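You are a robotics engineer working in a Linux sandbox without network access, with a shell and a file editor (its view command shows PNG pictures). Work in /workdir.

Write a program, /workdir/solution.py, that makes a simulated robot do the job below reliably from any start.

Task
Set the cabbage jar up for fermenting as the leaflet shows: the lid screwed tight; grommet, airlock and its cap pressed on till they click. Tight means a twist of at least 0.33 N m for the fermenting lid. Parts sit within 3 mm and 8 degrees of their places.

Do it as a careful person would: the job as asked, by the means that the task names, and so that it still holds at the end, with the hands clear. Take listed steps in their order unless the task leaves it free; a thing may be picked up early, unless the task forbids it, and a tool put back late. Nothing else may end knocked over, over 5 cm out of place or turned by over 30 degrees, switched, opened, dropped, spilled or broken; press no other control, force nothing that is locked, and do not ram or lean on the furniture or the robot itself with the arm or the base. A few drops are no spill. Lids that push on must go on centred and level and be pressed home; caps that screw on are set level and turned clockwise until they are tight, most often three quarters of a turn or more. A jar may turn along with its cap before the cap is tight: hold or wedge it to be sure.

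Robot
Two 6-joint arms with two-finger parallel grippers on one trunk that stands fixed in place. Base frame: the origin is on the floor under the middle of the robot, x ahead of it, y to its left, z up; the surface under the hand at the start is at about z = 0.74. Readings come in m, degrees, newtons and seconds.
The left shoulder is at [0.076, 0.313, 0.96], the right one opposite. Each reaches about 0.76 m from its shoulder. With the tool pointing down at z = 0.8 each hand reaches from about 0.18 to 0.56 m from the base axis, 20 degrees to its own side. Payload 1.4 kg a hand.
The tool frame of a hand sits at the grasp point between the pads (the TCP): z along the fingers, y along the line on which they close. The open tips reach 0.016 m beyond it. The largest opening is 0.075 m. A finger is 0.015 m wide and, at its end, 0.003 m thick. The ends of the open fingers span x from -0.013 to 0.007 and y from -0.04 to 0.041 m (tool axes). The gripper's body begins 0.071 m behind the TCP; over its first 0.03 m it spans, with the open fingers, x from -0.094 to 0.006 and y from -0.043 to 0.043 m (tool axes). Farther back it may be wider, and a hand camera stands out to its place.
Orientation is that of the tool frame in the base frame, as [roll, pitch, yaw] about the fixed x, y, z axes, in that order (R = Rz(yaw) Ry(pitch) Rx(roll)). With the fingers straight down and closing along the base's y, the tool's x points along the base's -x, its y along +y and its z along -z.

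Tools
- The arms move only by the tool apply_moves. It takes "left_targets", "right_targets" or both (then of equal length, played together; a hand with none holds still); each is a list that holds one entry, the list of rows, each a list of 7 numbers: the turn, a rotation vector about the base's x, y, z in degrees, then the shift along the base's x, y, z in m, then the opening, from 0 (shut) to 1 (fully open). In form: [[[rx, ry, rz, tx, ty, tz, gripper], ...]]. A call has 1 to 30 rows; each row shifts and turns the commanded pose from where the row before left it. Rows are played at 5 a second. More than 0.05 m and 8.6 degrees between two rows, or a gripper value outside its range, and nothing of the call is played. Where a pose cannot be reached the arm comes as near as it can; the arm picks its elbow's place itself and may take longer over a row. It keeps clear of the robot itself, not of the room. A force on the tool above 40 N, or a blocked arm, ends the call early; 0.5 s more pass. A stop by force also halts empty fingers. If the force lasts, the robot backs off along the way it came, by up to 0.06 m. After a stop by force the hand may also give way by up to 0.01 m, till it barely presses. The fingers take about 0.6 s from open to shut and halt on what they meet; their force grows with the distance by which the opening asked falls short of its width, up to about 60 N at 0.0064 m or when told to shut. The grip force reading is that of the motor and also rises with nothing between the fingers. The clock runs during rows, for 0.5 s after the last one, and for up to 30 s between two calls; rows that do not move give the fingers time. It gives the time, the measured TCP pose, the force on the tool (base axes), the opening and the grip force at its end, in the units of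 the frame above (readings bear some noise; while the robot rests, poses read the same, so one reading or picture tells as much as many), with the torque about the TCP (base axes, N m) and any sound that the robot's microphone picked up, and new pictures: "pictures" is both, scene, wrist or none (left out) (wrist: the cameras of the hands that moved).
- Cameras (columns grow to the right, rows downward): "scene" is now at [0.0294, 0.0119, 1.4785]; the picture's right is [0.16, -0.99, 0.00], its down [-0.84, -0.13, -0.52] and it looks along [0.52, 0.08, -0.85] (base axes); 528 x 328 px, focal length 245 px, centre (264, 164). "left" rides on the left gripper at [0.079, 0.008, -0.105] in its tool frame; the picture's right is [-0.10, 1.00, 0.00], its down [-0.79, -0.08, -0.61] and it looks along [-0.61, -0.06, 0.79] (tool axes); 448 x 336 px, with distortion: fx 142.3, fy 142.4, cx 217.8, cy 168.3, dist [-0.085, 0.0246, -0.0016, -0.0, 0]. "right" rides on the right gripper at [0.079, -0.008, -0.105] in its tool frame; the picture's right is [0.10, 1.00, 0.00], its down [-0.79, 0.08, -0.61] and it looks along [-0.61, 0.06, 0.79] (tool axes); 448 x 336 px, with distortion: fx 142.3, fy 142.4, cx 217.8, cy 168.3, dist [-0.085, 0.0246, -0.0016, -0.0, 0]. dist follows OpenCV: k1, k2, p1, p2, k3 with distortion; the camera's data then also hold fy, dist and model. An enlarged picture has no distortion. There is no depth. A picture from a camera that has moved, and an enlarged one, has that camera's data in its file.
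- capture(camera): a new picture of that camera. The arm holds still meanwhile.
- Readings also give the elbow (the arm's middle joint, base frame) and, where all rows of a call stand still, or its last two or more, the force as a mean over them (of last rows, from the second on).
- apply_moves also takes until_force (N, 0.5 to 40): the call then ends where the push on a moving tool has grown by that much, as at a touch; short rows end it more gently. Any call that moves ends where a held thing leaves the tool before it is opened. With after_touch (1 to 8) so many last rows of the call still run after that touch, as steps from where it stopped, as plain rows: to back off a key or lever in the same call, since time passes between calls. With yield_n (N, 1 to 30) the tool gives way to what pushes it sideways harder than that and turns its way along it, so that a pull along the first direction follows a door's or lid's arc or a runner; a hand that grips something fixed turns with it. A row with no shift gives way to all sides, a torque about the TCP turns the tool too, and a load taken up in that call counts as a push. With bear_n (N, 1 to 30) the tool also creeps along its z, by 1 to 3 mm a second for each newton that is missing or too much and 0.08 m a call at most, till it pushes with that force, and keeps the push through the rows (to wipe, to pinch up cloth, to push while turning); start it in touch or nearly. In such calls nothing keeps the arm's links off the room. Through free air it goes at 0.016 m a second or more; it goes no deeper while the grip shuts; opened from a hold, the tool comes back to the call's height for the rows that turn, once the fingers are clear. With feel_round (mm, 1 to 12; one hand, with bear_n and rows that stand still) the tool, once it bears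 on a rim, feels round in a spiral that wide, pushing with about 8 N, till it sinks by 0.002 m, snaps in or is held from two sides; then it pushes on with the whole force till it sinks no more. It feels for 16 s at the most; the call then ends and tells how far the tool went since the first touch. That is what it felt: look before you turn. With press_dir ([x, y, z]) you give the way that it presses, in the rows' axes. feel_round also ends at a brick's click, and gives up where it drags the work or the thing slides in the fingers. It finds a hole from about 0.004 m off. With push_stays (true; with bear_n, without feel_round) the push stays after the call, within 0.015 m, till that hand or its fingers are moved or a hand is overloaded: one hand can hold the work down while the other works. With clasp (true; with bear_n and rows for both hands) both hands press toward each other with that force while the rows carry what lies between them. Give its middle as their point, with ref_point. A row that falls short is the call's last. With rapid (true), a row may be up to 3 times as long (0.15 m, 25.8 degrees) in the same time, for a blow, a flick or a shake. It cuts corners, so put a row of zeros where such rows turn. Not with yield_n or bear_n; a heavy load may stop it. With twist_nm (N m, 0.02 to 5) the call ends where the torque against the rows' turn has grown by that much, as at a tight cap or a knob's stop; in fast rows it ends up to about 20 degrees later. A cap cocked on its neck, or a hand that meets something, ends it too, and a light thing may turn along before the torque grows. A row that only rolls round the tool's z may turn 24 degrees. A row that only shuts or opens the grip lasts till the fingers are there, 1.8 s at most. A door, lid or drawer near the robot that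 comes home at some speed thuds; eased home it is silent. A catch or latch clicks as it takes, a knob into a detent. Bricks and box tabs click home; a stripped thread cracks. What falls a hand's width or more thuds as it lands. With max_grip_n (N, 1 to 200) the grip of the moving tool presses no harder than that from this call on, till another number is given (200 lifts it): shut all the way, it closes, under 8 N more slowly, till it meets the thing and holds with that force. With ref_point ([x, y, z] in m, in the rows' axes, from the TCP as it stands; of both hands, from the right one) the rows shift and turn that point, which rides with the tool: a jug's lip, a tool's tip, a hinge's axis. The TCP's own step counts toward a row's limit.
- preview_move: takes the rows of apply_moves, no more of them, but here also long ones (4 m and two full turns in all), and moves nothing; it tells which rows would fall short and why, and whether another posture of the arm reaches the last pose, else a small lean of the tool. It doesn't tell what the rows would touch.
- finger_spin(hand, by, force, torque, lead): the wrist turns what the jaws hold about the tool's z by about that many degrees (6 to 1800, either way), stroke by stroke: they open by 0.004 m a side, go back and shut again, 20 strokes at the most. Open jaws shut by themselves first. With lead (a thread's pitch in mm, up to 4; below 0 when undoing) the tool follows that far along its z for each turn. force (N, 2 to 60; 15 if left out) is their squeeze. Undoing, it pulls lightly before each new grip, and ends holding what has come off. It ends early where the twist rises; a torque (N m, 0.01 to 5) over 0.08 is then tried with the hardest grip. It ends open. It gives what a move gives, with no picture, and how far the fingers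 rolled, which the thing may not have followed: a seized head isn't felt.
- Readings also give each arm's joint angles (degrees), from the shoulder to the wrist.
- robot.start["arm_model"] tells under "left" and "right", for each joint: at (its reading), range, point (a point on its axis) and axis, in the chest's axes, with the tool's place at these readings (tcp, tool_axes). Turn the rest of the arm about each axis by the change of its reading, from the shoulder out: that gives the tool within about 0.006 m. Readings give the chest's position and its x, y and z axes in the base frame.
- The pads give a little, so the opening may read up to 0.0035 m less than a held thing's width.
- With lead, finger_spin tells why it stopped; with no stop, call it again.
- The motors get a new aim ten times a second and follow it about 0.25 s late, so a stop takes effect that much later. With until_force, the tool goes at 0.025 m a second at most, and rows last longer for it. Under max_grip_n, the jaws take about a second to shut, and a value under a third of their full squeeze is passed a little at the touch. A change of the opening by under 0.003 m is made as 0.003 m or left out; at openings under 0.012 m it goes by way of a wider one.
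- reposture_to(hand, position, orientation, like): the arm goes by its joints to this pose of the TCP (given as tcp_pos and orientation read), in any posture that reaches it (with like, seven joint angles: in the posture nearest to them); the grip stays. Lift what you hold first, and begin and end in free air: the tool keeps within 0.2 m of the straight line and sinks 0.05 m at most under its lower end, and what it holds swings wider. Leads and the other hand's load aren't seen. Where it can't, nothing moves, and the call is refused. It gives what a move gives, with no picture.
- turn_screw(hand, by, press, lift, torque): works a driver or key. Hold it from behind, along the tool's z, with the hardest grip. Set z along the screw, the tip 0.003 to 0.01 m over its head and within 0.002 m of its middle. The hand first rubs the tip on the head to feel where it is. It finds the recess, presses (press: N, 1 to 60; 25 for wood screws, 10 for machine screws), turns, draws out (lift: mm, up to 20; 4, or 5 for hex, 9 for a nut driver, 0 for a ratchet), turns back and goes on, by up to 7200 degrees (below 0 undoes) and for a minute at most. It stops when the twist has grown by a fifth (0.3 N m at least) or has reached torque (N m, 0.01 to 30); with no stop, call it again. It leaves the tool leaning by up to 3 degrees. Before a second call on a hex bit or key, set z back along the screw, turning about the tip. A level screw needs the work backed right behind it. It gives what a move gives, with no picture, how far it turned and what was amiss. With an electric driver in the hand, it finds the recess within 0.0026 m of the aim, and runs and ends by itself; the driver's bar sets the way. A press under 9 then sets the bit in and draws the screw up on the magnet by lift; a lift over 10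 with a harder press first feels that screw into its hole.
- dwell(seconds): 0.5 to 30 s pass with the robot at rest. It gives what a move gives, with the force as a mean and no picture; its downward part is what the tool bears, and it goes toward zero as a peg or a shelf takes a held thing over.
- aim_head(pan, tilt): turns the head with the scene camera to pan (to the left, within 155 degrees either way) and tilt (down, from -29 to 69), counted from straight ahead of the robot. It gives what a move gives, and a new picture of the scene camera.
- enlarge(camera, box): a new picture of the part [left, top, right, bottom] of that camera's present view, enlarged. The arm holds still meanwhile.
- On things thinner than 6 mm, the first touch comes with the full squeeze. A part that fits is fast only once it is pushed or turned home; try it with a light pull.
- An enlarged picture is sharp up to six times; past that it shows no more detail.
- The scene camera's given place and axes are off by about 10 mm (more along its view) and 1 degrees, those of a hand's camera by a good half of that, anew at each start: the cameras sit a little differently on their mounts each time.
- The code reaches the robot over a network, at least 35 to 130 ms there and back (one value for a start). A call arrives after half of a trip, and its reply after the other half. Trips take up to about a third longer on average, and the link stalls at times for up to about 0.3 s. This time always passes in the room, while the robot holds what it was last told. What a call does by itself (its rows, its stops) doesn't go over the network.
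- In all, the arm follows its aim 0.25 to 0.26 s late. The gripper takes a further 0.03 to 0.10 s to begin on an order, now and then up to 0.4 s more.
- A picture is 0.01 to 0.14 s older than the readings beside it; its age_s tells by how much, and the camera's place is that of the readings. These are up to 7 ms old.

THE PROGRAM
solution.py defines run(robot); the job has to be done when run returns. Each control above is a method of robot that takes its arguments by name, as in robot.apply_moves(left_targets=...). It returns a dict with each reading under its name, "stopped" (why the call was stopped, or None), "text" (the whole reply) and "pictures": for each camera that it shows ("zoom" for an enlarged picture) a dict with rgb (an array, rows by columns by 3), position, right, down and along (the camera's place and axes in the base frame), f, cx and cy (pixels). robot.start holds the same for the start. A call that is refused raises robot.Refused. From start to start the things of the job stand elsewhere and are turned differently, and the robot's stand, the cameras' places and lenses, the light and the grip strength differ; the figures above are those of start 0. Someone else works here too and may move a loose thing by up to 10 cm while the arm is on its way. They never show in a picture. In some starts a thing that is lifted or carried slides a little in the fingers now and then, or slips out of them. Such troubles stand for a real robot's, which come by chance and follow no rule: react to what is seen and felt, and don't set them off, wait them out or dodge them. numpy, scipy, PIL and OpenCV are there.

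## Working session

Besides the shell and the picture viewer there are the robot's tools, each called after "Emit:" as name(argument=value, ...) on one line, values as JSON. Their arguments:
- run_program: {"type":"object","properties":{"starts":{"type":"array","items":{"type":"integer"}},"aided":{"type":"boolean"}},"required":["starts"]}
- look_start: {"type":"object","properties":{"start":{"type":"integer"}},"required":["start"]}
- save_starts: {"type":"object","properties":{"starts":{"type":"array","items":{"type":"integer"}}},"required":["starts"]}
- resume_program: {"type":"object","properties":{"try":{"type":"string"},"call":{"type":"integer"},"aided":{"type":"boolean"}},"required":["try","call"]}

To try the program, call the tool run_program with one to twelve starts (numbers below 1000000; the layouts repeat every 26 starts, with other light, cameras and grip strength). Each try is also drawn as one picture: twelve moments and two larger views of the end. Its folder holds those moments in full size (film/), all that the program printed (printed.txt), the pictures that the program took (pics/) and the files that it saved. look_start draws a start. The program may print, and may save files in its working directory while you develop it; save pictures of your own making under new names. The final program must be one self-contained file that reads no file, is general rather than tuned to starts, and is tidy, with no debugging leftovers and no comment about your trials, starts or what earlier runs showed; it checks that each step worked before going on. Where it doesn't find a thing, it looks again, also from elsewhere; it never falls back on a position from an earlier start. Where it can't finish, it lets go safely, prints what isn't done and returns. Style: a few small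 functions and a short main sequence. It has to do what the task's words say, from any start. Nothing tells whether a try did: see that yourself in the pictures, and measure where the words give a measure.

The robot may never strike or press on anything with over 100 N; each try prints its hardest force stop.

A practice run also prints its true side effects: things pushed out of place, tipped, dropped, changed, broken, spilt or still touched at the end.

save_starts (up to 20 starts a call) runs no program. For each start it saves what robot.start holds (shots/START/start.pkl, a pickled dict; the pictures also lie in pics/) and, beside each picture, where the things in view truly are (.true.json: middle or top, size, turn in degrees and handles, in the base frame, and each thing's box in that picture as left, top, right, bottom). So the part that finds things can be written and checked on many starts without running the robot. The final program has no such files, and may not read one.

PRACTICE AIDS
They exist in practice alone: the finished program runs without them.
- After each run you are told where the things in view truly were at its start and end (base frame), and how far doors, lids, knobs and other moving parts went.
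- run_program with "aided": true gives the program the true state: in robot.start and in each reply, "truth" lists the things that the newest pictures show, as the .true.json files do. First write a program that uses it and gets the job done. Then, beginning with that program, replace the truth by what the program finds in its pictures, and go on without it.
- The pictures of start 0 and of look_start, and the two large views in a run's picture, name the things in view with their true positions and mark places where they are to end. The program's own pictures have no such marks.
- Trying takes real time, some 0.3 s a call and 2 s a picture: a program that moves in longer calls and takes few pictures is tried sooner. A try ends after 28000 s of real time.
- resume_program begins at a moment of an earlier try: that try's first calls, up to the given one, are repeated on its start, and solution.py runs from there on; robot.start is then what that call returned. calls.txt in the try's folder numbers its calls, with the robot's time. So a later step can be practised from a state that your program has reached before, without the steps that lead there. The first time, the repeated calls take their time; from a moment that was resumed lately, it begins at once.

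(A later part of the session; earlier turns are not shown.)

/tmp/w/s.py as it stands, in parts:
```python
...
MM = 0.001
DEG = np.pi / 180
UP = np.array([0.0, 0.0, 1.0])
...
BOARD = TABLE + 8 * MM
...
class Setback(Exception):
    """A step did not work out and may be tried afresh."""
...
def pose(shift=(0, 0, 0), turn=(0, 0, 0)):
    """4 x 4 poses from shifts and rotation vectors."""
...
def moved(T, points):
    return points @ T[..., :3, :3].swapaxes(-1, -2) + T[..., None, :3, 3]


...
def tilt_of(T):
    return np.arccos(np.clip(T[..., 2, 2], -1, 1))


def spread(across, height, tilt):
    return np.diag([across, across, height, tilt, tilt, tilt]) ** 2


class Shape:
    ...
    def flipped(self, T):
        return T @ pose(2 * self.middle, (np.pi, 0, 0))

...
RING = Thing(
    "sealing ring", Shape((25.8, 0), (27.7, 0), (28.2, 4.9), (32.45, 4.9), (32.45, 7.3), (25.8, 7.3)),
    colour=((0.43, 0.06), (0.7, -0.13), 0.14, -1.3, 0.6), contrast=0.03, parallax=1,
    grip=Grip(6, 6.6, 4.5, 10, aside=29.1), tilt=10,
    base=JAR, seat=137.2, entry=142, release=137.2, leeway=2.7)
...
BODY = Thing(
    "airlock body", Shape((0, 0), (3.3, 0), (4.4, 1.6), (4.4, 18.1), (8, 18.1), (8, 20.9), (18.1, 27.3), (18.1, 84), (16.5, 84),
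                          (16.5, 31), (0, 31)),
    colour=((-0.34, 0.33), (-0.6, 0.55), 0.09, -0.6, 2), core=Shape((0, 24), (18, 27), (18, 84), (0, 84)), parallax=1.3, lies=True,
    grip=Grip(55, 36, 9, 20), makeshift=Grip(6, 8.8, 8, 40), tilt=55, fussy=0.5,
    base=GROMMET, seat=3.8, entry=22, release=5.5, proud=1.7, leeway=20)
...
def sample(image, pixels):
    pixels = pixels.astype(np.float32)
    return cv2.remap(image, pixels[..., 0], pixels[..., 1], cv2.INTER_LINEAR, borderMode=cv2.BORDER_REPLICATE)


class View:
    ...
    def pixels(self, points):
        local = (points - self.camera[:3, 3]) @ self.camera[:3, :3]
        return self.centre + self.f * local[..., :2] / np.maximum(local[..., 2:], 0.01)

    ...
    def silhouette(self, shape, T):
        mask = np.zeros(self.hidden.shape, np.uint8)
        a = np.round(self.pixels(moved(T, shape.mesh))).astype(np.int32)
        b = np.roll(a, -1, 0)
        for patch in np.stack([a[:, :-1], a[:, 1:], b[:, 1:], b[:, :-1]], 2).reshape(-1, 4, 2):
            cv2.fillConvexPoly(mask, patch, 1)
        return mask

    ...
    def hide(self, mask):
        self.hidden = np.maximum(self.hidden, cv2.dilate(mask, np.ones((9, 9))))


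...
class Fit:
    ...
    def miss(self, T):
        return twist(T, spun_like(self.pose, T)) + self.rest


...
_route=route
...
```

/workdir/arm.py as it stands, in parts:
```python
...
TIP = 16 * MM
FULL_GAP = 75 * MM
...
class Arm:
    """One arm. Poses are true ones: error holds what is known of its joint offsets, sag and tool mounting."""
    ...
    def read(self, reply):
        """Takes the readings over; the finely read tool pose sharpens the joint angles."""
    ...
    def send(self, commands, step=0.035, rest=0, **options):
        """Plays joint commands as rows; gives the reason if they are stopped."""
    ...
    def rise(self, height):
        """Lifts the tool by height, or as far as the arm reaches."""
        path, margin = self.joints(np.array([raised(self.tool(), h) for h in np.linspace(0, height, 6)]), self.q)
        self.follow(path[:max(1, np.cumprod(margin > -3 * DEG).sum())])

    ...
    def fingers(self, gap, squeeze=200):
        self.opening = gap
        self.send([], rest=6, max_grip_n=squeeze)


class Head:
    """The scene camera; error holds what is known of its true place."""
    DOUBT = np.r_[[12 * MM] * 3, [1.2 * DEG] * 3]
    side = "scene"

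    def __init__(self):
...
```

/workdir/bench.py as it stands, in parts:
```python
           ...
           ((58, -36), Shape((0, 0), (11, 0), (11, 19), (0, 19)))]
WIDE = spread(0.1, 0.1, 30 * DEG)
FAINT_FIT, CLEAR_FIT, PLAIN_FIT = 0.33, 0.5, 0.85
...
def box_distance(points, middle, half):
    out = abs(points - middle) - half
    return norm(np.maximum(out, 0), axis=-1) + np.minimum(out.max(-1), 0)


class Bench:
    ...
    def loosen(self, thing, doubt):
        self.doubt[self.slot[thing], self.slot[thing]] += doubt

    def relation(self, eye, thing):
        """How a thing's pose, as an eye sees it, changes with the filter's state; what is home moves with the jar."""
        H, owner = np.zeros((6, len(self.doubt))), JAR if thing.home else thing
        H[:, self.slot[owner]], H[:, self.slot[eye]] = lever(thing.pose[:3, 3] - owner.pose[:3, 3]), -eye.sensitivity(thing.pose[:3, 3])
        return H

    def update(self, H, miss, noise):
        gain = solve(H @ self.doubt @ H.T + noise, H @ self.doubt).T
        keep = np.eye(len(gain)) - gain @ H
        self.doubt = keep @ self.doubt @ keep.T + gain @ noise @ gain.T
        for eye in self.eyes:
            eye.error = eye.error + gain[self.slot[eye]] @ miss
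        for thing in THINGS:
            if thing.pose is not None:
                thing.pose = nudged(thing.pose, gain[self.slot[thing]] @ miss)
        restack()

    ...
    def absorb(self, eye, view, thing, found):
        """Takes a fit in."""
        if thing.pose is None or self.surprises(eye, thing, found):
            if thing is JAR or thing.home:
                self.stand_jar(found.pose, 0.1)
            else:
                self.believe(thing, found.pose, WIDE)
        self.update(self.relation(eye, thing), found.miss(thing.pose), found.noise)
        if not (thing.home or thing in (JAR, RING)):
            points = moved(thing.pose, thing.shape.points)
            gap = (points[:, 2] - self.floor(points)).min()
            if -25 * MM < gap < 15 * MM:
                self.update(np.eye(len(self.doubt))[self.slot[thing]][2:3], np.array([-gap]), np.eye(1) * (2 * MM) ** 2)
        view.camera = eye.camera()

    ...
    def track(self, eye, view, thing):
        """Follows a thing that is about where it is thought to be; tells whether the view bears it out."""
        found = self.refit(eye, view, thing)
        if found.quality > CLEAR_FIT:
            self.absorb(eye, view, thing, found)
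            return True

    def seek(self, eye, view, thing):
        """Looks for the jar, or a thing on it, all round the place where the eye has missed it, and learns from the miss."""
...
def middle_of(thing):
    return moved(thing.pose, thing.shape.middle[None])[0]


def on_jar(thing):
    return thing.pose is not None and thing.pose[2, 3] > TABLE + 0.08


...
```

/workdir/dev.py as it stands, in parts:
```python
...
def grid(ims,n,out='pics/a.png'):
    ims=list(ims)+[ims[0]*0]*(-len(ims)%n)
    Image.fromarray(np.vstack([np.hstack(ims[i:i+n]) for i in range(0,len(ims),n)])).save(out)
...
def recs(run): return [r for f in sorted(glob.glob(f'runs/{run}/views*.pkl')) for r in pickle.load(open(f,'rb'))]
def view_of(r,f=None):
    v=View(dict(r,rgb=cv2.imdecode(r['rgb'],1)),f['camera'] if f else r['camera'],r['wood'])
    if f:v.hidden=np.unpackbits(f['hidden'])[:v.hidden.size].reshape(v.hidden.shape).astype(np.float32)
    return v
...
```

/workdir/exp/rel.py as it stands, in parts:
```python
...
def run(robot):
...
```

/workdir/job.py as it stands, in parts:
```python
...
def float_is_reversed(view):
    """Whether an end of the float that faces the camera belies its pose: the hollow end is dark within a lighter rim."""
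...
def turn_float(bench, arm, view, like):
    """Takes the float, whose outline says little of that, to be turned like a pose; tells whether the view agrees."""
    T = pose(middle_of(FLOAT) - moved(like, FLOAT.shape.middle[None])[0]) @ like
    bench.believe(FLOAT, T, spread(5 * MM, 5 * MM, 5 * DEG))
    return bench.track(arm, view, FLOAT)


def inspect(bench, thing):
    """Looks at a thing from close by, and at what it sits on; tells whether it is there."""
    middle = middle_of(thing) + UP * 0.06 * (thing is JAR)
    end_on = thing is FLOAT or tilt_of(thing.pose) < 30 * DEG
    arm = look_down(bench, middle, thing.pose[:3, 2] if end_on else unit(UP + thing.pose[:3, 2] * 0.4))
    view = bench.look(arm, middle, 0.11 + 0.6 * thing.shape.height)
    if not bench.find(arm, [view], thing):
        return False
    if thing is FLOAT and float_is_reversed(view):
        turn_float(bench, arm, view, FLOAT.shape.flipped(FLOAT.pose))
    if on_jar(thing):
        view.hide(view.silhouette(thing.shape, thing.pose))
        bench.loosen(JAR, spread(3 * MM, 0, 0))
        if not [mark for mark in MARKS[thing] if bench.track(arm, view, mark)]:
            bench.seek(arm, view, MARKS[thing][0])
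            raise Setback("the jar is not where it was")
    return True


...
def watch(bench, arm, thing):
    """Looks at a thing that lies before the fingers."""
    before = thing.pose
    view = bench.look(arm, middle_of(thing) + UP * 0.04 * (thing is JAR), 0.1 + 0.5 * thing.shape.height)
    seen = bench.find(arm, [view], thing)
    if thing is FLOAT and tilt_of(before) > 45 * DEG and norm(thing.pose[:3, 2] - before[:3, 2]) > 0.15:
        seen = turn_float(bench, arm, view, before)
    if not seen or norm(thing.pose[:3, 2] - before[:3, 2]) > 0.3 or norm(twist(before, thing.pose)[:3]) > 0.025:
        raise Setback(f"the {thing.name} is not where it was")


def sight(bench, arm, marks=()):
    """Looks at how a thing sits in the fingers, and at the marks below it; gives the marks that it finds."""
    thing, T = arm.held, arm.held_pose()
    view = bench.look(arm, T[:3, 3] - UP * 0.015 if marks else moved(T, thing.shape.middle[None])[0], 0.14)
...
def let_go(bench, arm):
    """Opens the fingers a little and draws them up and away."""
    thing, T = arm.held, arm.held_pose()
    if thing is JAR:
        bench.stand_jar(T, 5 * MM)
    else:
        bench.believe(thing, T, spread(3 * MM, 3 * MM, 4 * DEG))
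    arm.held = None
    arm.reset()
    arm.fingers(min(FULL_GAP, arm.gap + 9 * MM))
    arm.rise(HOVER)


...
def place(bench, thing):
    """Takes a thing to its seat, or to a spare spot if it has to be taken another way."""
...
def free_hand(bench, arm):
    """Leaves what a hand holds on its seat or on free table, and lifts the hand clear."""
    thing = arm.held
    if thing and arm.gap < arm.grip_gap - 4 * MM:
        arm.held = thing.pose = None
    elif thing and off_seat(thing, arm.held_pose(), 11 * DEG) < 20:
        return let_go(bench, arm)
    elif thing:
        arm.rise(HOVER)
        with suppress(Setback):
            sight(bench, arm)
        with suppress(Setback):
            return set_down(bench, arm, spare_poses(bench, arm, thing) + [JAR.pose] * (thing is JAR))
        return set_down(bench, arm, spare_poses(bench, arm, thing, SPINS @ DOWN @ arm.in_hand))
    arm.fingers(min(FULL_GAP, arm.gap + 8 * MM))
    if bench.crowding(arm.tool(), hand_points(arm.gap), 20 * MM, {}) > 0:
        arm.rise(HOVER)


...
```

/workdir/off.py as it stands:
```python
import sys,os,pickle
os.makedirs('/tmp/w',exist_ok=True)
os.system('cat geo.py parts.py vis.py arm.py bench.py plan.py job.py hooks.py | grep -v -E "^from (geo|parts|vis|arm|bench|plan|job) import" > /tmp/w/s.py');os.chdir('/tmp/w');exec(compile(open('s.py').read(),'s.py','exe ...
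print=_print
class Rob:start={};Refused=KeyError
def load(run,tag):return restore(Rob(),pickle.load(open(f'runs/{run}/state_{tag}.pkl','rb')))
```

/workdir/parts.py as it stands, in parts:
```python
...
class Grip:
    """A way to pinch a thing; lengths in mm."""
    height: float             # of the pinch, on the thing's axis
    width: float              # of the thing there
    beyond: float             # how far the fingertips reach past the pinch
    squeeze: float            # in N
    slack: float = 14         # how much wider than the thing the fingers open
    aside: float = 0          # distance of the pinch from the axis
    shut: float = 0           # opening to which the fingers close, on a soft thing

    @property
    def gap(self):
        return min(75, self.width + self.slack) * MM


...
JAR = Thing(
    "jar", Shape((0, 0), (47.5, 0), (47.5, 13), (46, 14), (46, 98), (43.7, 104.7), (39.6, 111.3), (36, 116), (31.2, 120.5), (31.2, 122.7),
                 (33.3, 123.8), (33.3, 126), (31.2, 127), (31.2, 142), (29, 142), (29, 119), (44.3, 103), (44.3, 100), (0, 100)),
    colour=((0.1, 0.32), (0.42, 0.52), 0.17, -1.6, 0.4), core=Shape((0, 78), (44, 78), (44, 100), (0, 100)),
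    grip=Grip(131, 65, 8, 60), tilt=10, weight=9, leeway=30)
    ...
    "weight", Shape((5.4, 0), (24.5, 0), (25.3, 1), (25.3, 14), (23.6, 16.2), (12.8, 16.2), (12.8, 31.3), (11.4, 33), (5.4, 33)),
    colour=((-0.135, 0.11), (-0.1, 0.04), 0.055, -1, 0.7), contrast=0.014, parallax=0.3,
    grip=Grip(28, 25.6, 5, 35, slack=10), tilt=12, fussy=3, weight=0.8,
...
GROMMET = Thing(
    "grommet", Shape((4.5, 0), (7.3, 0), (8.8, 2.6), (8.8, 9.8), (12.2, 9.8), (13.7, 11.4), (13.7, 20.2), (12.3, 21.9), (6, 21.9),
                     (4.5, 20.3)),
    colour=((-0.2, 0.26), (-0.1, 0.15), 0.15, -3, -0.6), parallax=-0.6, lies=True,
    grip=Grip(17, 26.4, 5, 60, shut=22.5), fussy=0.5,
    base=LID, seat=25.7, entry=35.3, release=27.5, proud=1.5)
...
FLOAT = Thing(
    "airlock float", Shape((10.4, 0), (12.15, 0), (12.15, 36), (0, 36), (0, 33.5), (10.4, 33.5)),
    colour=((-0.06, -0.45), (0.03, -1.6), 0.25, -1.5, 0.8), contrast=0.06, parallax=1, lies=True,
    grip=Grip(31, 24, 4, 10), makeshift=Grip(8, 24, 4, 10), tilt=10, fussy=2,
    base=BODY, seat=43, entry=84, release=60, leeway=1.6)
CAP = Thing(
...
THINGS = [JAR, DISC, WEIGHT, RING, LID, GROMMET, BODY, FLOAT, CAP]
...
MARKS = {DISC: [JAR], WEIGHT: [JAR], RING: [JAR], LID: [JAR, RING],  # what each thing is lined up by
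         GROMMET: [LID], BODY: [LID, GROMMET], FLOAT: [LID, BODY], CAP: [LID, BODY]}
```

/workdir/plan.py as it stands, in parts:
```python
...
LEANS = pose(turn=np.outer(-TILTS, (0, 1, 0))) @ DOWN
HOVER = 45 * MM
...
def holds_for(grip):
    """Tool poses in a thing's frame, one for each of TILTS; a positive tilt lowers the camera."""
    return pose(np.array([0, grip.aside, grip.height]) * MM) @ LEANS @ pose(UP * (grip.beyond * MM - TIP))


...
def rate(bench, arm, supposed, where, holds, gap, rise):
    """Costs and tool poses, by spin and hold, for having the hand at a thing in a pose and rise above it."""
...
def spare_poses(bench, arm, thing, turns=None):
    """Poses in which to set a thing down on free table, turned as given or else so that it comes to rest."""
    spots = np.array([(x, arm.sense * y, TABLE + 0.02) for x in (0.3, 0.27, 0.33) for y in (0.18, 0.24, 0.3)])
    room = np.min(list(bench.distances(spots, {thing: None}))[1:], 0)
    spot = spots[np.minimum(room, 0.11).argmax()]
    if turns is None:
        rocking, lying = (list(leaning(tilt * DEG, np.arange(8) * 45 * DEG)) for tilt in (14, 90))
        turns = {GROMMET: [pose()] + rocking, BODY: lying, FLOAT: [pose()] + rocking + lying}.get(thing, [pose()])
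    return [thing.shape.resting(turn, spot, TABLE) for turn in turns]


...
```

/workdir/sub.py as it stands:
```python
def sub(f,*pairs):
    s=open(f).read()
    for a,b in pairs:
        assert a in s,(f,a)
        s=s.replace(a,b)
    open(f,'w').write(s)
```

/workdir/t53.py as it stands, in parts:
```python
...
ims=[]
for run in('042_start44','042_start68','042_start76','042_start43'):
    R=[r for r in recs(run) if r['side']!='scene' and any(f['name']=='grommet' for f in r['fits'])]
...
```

```bash
cd /workdir; cat > e12.py <<'E'
from sub import sub
sub('parts.py',
("    shut: float = 0           # opening to which the fingers close, on a soft thing\n",
 "    shut: float = 0           # opening to which the fingers close, on a soft thing\n    ahead: float = 0          # shift of the pinch away from the hand's camera\n"),
("Grip(17, 26.4, 5, 60, shut=22.5)","Grip(17, 26.4, 7, 60, shut=22.5, ahead=3)"),
("parallax=-0.6, lies","parallax=-1, lies"),
("entry=84, release=60","entry=84, release=65"),
("contrast=0.06, parallax=1,","contrast=0.06, parallax=1.3,"),
("contrast=0.014, parallax=0.3","contrast=0.014, parallax=0.6"),
)
sub('plan.py',
("@ LEANS @ pose(UP * (grip.beyond * MM - TIP))","@ LEANS @ pose(np.array([-grip.ahead, 0, grip.beyond]) * MM - UP * TIP)"))
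sub('job.py',
('''    """Opens the fingers a little and draws them up and away."""''','''    """Eases the grip, so that the jar does not rock, opens the fingers a little and draws them up and away."""'''),
('''    arm.fingers(min(FULL_GAP, arm.gap + 9 * MM))
    arm.rise(HOVER)
''','''    for squeeze in (10, 5, 2, 1) * on_jar(thing):
        arm.fingers(arm.opening, squeeze)
    arm.unclasp()
    arm.rise(HOVER)
'''),
('''    arm.fingers(min(FULL_GAP, arm.gap + 8 * MM))
''','''    arm.unclasp()
'''),
('''    if not bench.find(arm, [view], thing):
        return False
    if thing is FLOAT and float_is_reversed(view):
        turn_float(bench, arm, view, FLOAT.shape.flipped(FLOAT.pose))
    if on_jar(thing):
        view.hide(view.silhouette(thing.shape, thing.pose))
        bench.loosen(JAR, spread(3 * MM, 0, 0))
        if not [mark for mark in MARKS[thing] if bench.track(arm, view, mark)]:
            bench.seek(arm, view, MARKS[thing][0])
            raise Setback("the jar is not where it was")
    return True
''','''    seen = bench.find(arm, [view], thing)
    if seen and thing is FLOAT and float_is_reversed(view):
        turn_float(bench, arm, view, FLOAT.shape.flipped(FLOAT.pose))
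    if on_jar(thing):
        view.hide(view.silhouette(thing.shape, thing.pose) * seen)
        bench.loosen(JAR, spread(3 * MM, 0, 0))
        if not [mark for mark in MARKS[thing] if bench.track(arm, view, mark)] and (bench.seek(arm, view, MARKS[thing][0]) or seen):
            raise Setback("the jar is not where it was")
    return seen
'''))
sub('arm.py',
('''        self.send([], rest=6, max_grip_n=squeeze)
''','''        self.send([], rest=6, max_grip_n=squeeze)

    def unclasp(self):
        """Opens the fingers a little, but does not leave them jammed in a narrow place."""
        self.fingers(min(FULL_GAP, self.gap + 9 * MM))
        if self.gap < self.opening - 2 * MM and not self.reply["stopped"]:
            self.fingers(self.gap - 3.2 * MM)
'''))
sub('bench.py',
('''            self.update(self.relation(eye, thing), found.miss(thing.pose), found.noise)

    def find''','''            self.update(self.relation(eye, thing), found.miss(thing.pose), found.noise)
        return found.quality > CLEAR_FIT

    def find'''),
('''            self.absorb(eye, view, thing, found)
            return True

    def seek''','''            self.absorb(eye, view, thing, found)
        return found.quality > CLEAR_FIT

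    def seek'''),
('''            self.absorb(eye, view, thing, found)
            return True

    def on_table''','''            self.absorb(eye, view, thing, found)
        return bool(fits)

    def on_table'''))
E
python e12.py; cat > t55.py <<'E'
from off import *
import dev,off
off.Arm.is_barred=lambda s,T,r:False
b=load('042_start68','grommet');r=[r for r in dev.recs('042_start68') if r['n']>450][0]
for t,(p,h) in zip(THINGS,r['things']):t.pose,t.home=p,h
print(GROMMET.pose[:3,2],GROMMET.pose[:3,3]*1000,b.leaflet,b.boards)
T0=GROMMET.pose;c=middle_of(GROMMET)
for a in range(0,360,30):
    GROMMET.pose=pose(c)@pose(turn=UP*a*DEG)@pose(-c)@T0
    o=[]
    for arm in b.arms:
        g=replace(GROMMET.grip,beyond=4,slack=8)
        cost,T=rate(b,arm,{},GROMMET.pose,holds_for(g),g.gap,HOVER);o.append(cost.min())
        cost,T=rate(b,arm,{},GROMMET.pose,holds_for(g),g.gap,0.02);o.append(cost.min())
        cost,T=rate(b,arm,{GROMMET:None},pose(c-UP*0.017),holds_for(g),g.gap,HOVER);o.append(cost.min())
    print(a,GROMMET.pose[:3,2],np.array(o))
E
python t55.py
```

```text
[ 0.81 -0.27  0.52] [ 658.69 -149.18  749.64] [0.69 0.09] [array([ 0.56, -0.07]), array([0.56, 0.27])]
0 [ 0.81 -0.27  0.52] [1000.00 1000.00 1000.00    0.75    0.74    0.33]
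30 [0.83 0.18 0.52] [1000.00 1000.00 1000.00    0.65    0.65    0.33]
60 [0.64 0.57 0.52] [ 455.98  455.98 1000.00    1.01    1.01    0.33]
90 [0.27 0.81 0.52] [ 258.72  258.72 1000.00    1.72    1.66    0.33]
120 [-0.18  0.83  0.52] [ 253.88  253.88 1000.00    3.20    2.75    0.33]
150 [-0.57  0.64  0.52] [ 169.76  169.76 1000.00    1.79    1.78    0.33]
180 [-0.81  0.27  0.52] [  96.42   96.42 1000.00    0.87    0.83    0.33]
210 [-0.83 -0.18  0.52] [ 139.01  139.01 1000.00    0.59    0.59    0.33]
240 [-0.64 -0.57  0.52] [ 539.97  539.97 1000.00    0.94    0.87    0.33]
270 [-0.27 -0.81  0.52] [1000.00 1000.00 1000.00    1.56    1.54    0.33]
300 [ 0.18 -0.83  0.52] [1000.00 1000.00 1000.00    1.71    1.71    0.33]
330 [ 0.57 -0.64  0.52] [1000.00 1000.00 1000.00    1.43    1.42    0.33]
```

```bash
cd /workdir; cat > t56.py <<'E'
from dev import *
from arm import block
ims=[]
for run,ns in(('041_start43',(244,248)),('042_start43',(232,236))):
    R={r['n']:r for r in recs(run)}
    for n in ns:
        r=R[n];f=r['fits'][0];v=view_of(r,f);c=f['pose'][:3,3]
        g=np.linspace(50,-50,301)*MM;P=np.stack(np.meshgrid(g,g,[0.002],indexing='ij'),-1)[:,:,0]+c
        im=sample(v.rgb,v.pixels(P));im[::30,::6]=255,255,0;im[::6,::30]=255,255,0;ims.append(im)
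    st=pickle.load(open(f'runs/{run}/state_ring.pkl','rb'));print(st['boards'][1]-st['things'][3]['pose'][:2,3])
grid(ims,4)
for f in glob.glob('runs/042*/state_ring.pkl'):
    st=pickle.load(open(f,'rb'));print((st['things'][3]['pose'][:2,3]-st['boards'][1])*1000,end='')
E
python t56.py
```

```text
[ 0.05 -0.04]
[ 0.05 -0.04]
[-60.67  41.24][-55.56  37.68][-52.51  43.03][-51.52  42.7 ][-53.69  42.27][-52.26  40.29][-53.46  42.39][-55.46  41.46][-49.3   44.77][-52.08  43.02]
```

View /workdir/pics/a.png

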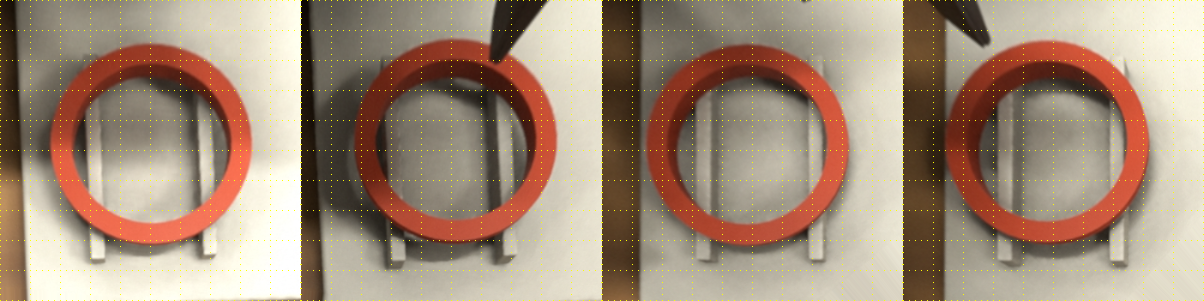

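```bash
cd /workdir; cat > e13.py <<'E'
from sub import sub
sub('bench.py',
("WIDE = spread","RAILS, RAIL_SIZE = np.array([(-54, 23), (-54, 60)]) * MM, np.array([70, 5, 17]) * MM\nWIDE = spread"),
("""        for thing in THINGS:
            if (T := supposed""","""        for offset in RAILS:
            yield box_distance(points, np.r_[self.boards[1] + offset, BOARD], RAIL_SIZE / 2)
        for thing in THINGS:
            if (T := supposed"""))
sub('plan.py',
("""        turns = {GROMMET: [pose()] + rocking, BODY: lying, FLOAT: [pose()] + rocking + lying}.get(thing, [pose()])
""","""        turns = lying if thing is BODY else [pose()] + (rocking + lying) * thing.lies
"""))
E
python e13.py; cat > t55.py <<'E'
from off import *
import dev,off,glob
from multiprocessing import Pool
off.Arm.is_barred=lambda s,T,r:False
def plan(b,th):
    out=[]
    for i in range(4):
        try:arm,T,g,sp=off._route(b,th)
        except Setback as e:return out+[str(e)]
        h=inv(th.pose)@T;out.append('%s %.0f b%d %s'%(arm.side[0],np.degrees(np.arctan2(-h[2,0],-h[2,2])),g.beyond,'' if sp is None else 'sp%.0f'%(tilt_of(sp)/DEG)))
        if th is RING:out.append(np.round(moved(h,UP[None]*TIP)[0]@th.pose[:3,:3].T*1000))
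        if sp is None:break
        th.pose=sp
    return out
def a1(a):
    b=load('042_start68','grommet');r=[r for r in dev.recs('042_start68') if r['n']>450][0]
    for t,(p,h) in zip(THINGS,r['things']):t.pose,t.home=p,h
    c=middle_of(GROMMET);GROMMET.pose=pose(c)@pose(turn=UP*a*DEG)@pose(-c)@GROMMET.pose
    return a,plan(b,GROMMET)
def a2(run):return run[4:],plan(load(run,'ring'),RING),plan(load(run,'grommet'),GROMMET)
with Pool(4) as p:
    for x in p.map(a1,range(0,360,60)):print(x)
    for x in p.map(a2,[f.split('/')[1] for f in glob.glob('runs/042*/state_grommet.pkl')]):print(*x)
E
python t55.py
```

```text
(0, ['r 90 b7 sp90', 'r 60 b7 sp14', 'r 8 b7 '])
(60, ['r 105 b7 sp90', 'r 60 b7 sp14', 'r 8 b7 '])
(120, ['r 90 b4 sp90', 'r 60 b7 sp14', 'r 8 b7 '])
(180, ['r -30 b7 sp0', 'r 8 b7 '])
(240, ['r -20 b7 sp0', 'r 8 b7 '])
(300, ['r 60 b7 sp14', 'r 8 b7 '])
start31 ['l 8 b4 ', array([-28.00,   8.00,   2.00])] ['r 8 b7 ']
start48 ['l 8 b4 ', array([-7.00, 28.00,  1.00])] ['r 8 b7 ']
start69 ['l 8 b4 ', array([29.00, -1.00,  1.00])] ['r 0 b7 ']
start43 ['l 8 b4 ', array([29.00, -0.00,  2.00])] ['r 8 b7 ']
start50 ['l 8 b4 ', array([-29.00,   1.00,   1.00])] ['l 32 b7 ']
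start44 ['l 8 b4 ', array([29.00, -0.00,  2.00])] ['r 24 b7 ']
start70 ['l 8 b4 ', array([29.00, -0.00,  2.00])] ['r 24 b7 ']
start76 ['l 8 b4 ', array([-29.00,   1.00,   1.00])] ['l 32 b7 ']
start66 ['l 8 b4 ', array([29.00, -0.00,  2.00])] ['r 0 b7 ']
start68 ['l 8 b4 ', array([-20.00,  21.00,   2.00])] ['r 32 b7 ']
```

```bash
cd /workdir; cat > e14.py <<'E'
from sub import sub
sub('job.py',("(10, 5, 2, 1) * on_jar(thing):","(10, 5, 2, 1) if on_jar(thing) else ():"))
sub('arm.py',("        self.send([], rest=6, max_grip_n=squeeze)","        return self.send([], rest=6, max_grip_n=squeeze)"),
("""        self.fingers(min(FULL_GAP, self.gap + 9 * MM))
        if self.gap < self.opening - 2 * MM and not self.reply["stopped"]:
""","""        stop = self.fingers(min(FULL_GAP, self.gap + 9 * MM))
        if self.gap < self.opening - 1.2 * MM and not stop:
"""))
E
python e14.py; cat > solution.py <<'E'
def run(robot):
    r=robot.start;g=r['right_width']
    def go(rows,**k):
        r=robot.apply_moves(right_targets=[rows],pictures='none',**k);print(r['t'],r['right_width'],r['right_finger_force'],r['stopped'],'heard' in r['text']);return r
    r=go([[0]*6+[(g+.009)/.075]]*6,max_grip_n=200)
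    o=(r['right_width']-.0032)/.075
    r=go([[0]*6+[o]]*6,max_grip_n=200)
    r=go([[0]*5+[.01,o]]*5)
E
```

```text
(no output)
```

Emit:
resume_program(try="042_start66", call=629)

```text
start 66: the program ran to its end; ended at 1141 s after 3 calls; force stops 0; side effects: none; picture: runs/045_start66/film.png
truly, at the start (base frame, m): cabbage jar middle [0.47, 0.037, 0.811], turned -90.0 degrees; press disc middle [0.447, 0.175, 0.768], turned -90.0 degrees; stoneware weight middle [0.523, 0.171, 0.764], turned 24.0 degrees; sealing ring middle [0.447, 0.26, 0.76], turned -90.0 degrees; airlock float middle [0.493, -0.223, 0.752], turned -175.0 degrees; fermenting lid middle [0.564, 0.288, 0.766], turned 46.0 degrees; rubber grommet middle [0.486, -0.093, 0.759], turned -111.0 degrees; airlock body middle [0.514, -0.157, 0.766], turned 173.0 degrees; airlock cap middle [0.381, -0.118, 0.753], turned -123.0 degrees; jar weight board middle [0.502, 0.22, 0.748], turned -90.0 degrees; airlock board middle [0.502, -0.12, 0.753], turned -90.0 degrees; green hose plug middle [0.438, -0.413, 0.756], turned 10.0 degrees; green hose plug middle [0.438, -0.451, 0.756], turned -15.0 degrees; red hose plug middle [0.438, -0.491, 0.756], turned 5.0 degrees
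truly, at the end (base frame, m): cabbage jar middle [0.281, -0.003, 0.811], turned -119.0 degrees; press disc middle [0.281, -0.003, 0.86], turned -125.0 degrees; stoneware weight middle [0.281, -0.003, 0.86], turned -26.0 degrees; sealing ring middle [0.281, -0.003, 0.881], turned -136.0 degrees; airlock float middle [0.282, -0.003, 0.959], turned -177.0 degrees; fermenting lid middle [0.281, -0.003, 0.886], turned -2.0 degrees; rubber grommet middle [0.281, -0.003, 0.905], turned -95.0 degrees; airlock body middle [0.281, -0.003, 0.94], turned -75.0 degrees; airlock cap middle [0.382, -0.118, 0.752], turned -124.0 degrees; black hose plug middle [0.438, 0.533, 0.756], turned -37.0 degrees; black hose plug middle [0.438, 0.571, 0.756], turned 36.0 degrees; yellow hose plug middle [0.438, 0.609, 0.756], turned -13.0 degrees; yellow hose plug middle [0.438, 0.647, 0.756], turned 13.0 degrees; jar weight board middle [0.502, 0.22, 0.748], turned -90.0 degrees; black hose middle [0.542, 0.552, 0.753]; short hose board middle [0.552, 0.59, 0.744], turned -90.0 degrees
1137.8 0.0258 0.1 None False
1139.8 0.0208 0.0 None False
1141.4 0.0208 0.1 None False
```

```bash
cd /workdir; sed -i 's/self.opening - 1.2 \* MM/self.opening - 2.5 * MM/' arm.py; cat > t57.py <<'E'
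import glob,re
for f in sorted(glob.glob('runs/0[34]*_start*/log.txt')):
    if f[5:8]<'035':continue
    s=open(f).read();t=re.findall(r'push 28 f \[.*?, (\S+)\] t \[.*?, .*?, (\S+)\]',s);u=re.findall(r'push 12 f \[.*?\] t \[.*?, .*?, (\S+)\].*q5 -',s)
    if len(t)>3:print(f[5:16],' '.join(x[1] for x in t),'| free',*u)
E
python t57.py
```

```text
035_start10 0.01 0.37 0.25 0.45 0.43 0.54 0.59 -0.01 0.61 0.58 0.53 0.5 0.47 0.45 0.03 0.79 | free 0.1 0.09 0.08
035_start11 -0.08 0.59 0.5 0.5 0.42 0.28 0.26 -0.04 0.56 0.61 0.58 0.62 0.59 0.63 -0.06 0.28 0.55 0.62 0.61 0.61 0.6 0.04 0.54 0.57 0.56 0.56 0.56 0.48 0.11 0.77 | free 0.08 0.08 0.07
035_start13 -0.05 0.34 0.3 0.73 | free 0.02 0.07 0.05 -0.07
035_start34 0.02 0.54 0.42 0.31 0.41 0.55 0.46 -0.02 0.68 | free 0.08 0.07 0.07
037_start24 -0.05 0.53 0.44 0.28 0.59 0.55 0.56 0.01 0.81 | free 0.07 0.12 0.08
037_start25 -0.06 0.55 0.48 0.37 0.5 0.69 | free 0.07 -0.05 0.03 -0.02
041_start31 0.05 0.41 0.05 0.64 0.72 | free 0.11 0.06 0.1
041_start42 -0.01 0.53 0.65 0.57 0.64 0.59 0.56 0.0 0.8 | free 0.08 0.08 0.1
041_start43 0.03 0.57 0.64 0.61 0.57 0.6 0.63 0.04 0.67 | free 0.11 0.1 0.08
041_start44 -0.08 0.5 0.59 0.73 | free 0.06 0.09 0.07
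041_start45 0.03 0.56 0.48 0.4 0.71 | free 0.08 0.09 0.07
042_start44 -0.1 0.51 0.56 0.54 0.55 0.56 0.34 -0.02 0.76 | free 0.09 0.11 0.09
042_start50 0.03 0.55 0.45 0.35 0.34 0.51 0.58 0.1 0.91 | free 0.09 0.06 0.08
042_start68 -0.01 0.58 0.62 0.64 0.69 | free 0.09 0.05 0.11
042_start69 0.04 0.65 0.63 0.67 | free 0.07 0.1 0.11
042_start70 -0.02 0.57 0.56 0.52 0.51 0.54 0.48 -0.06 0.39 0.46 0.51 0.47 0.35 0.28 0.01 0.61 0.57 0.49 0.41 0.32 0.47 -0.02 0.66 | free 0.08 0.1 0.09
042_start76 -0.02 0.48 0.4 0.24 0.45 0.52 0.46 0.0 0.82 | free 0.08 0.07 0.07
```

```bash
cd /workdir && cat mk.sh && wc -l geo.py parts.py vis.py arm.py bench.py plan.py job.py hooks.py && cat lg.sh && ls runs | tail -20
```

```text
#!/bin/bash
python - "$@" <<'END'
import re,sys
parts=[re.sub(r'(?m)^from (geo|parts|vis|arm|bench|plan|job) import.*\n','',open(f).read()).strip('\n') for f in 'geo.py parts.py vis.py arm.py bench.py plan.py job.py'.split()+sys.argv[1:]]
open('/workdir/solution.py','w').write('\n\n\n'.join(parts)+'\n')
END
  152 geo.py
  101 parts.py
  224 vis.py
  259 arm.py
  219 bench.py
  134 plan.py
  506 job.py
  148 hooks.py
 1743 total
#!/bin/bash
# lg.sh RUN FROM TO [exclude regex]
awk -F'[][ ]' -v a=$2 -v b=$3 '$2>=a && $2<=b' runs/$1/log.txt | grep -v -E "stops so far: [0-9]+, the hardest at [0-9]+ N$|SAVED${4:+|$4}" | sed -E 's/ [0-9]+s\]/]/; s/  +/ /g; s/airlock |press |sealing //g' | cut -c1-${W:-150}
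041_start43
041_start44
041_start45
041_start48
041_start50
041_start51
041_start66
042_start31
042_start43
042_start44
042_start48
042_start50
042_start66
042_start68
042_start69
042_start70
042_start76
043_start68
044_start68
045_start66
```

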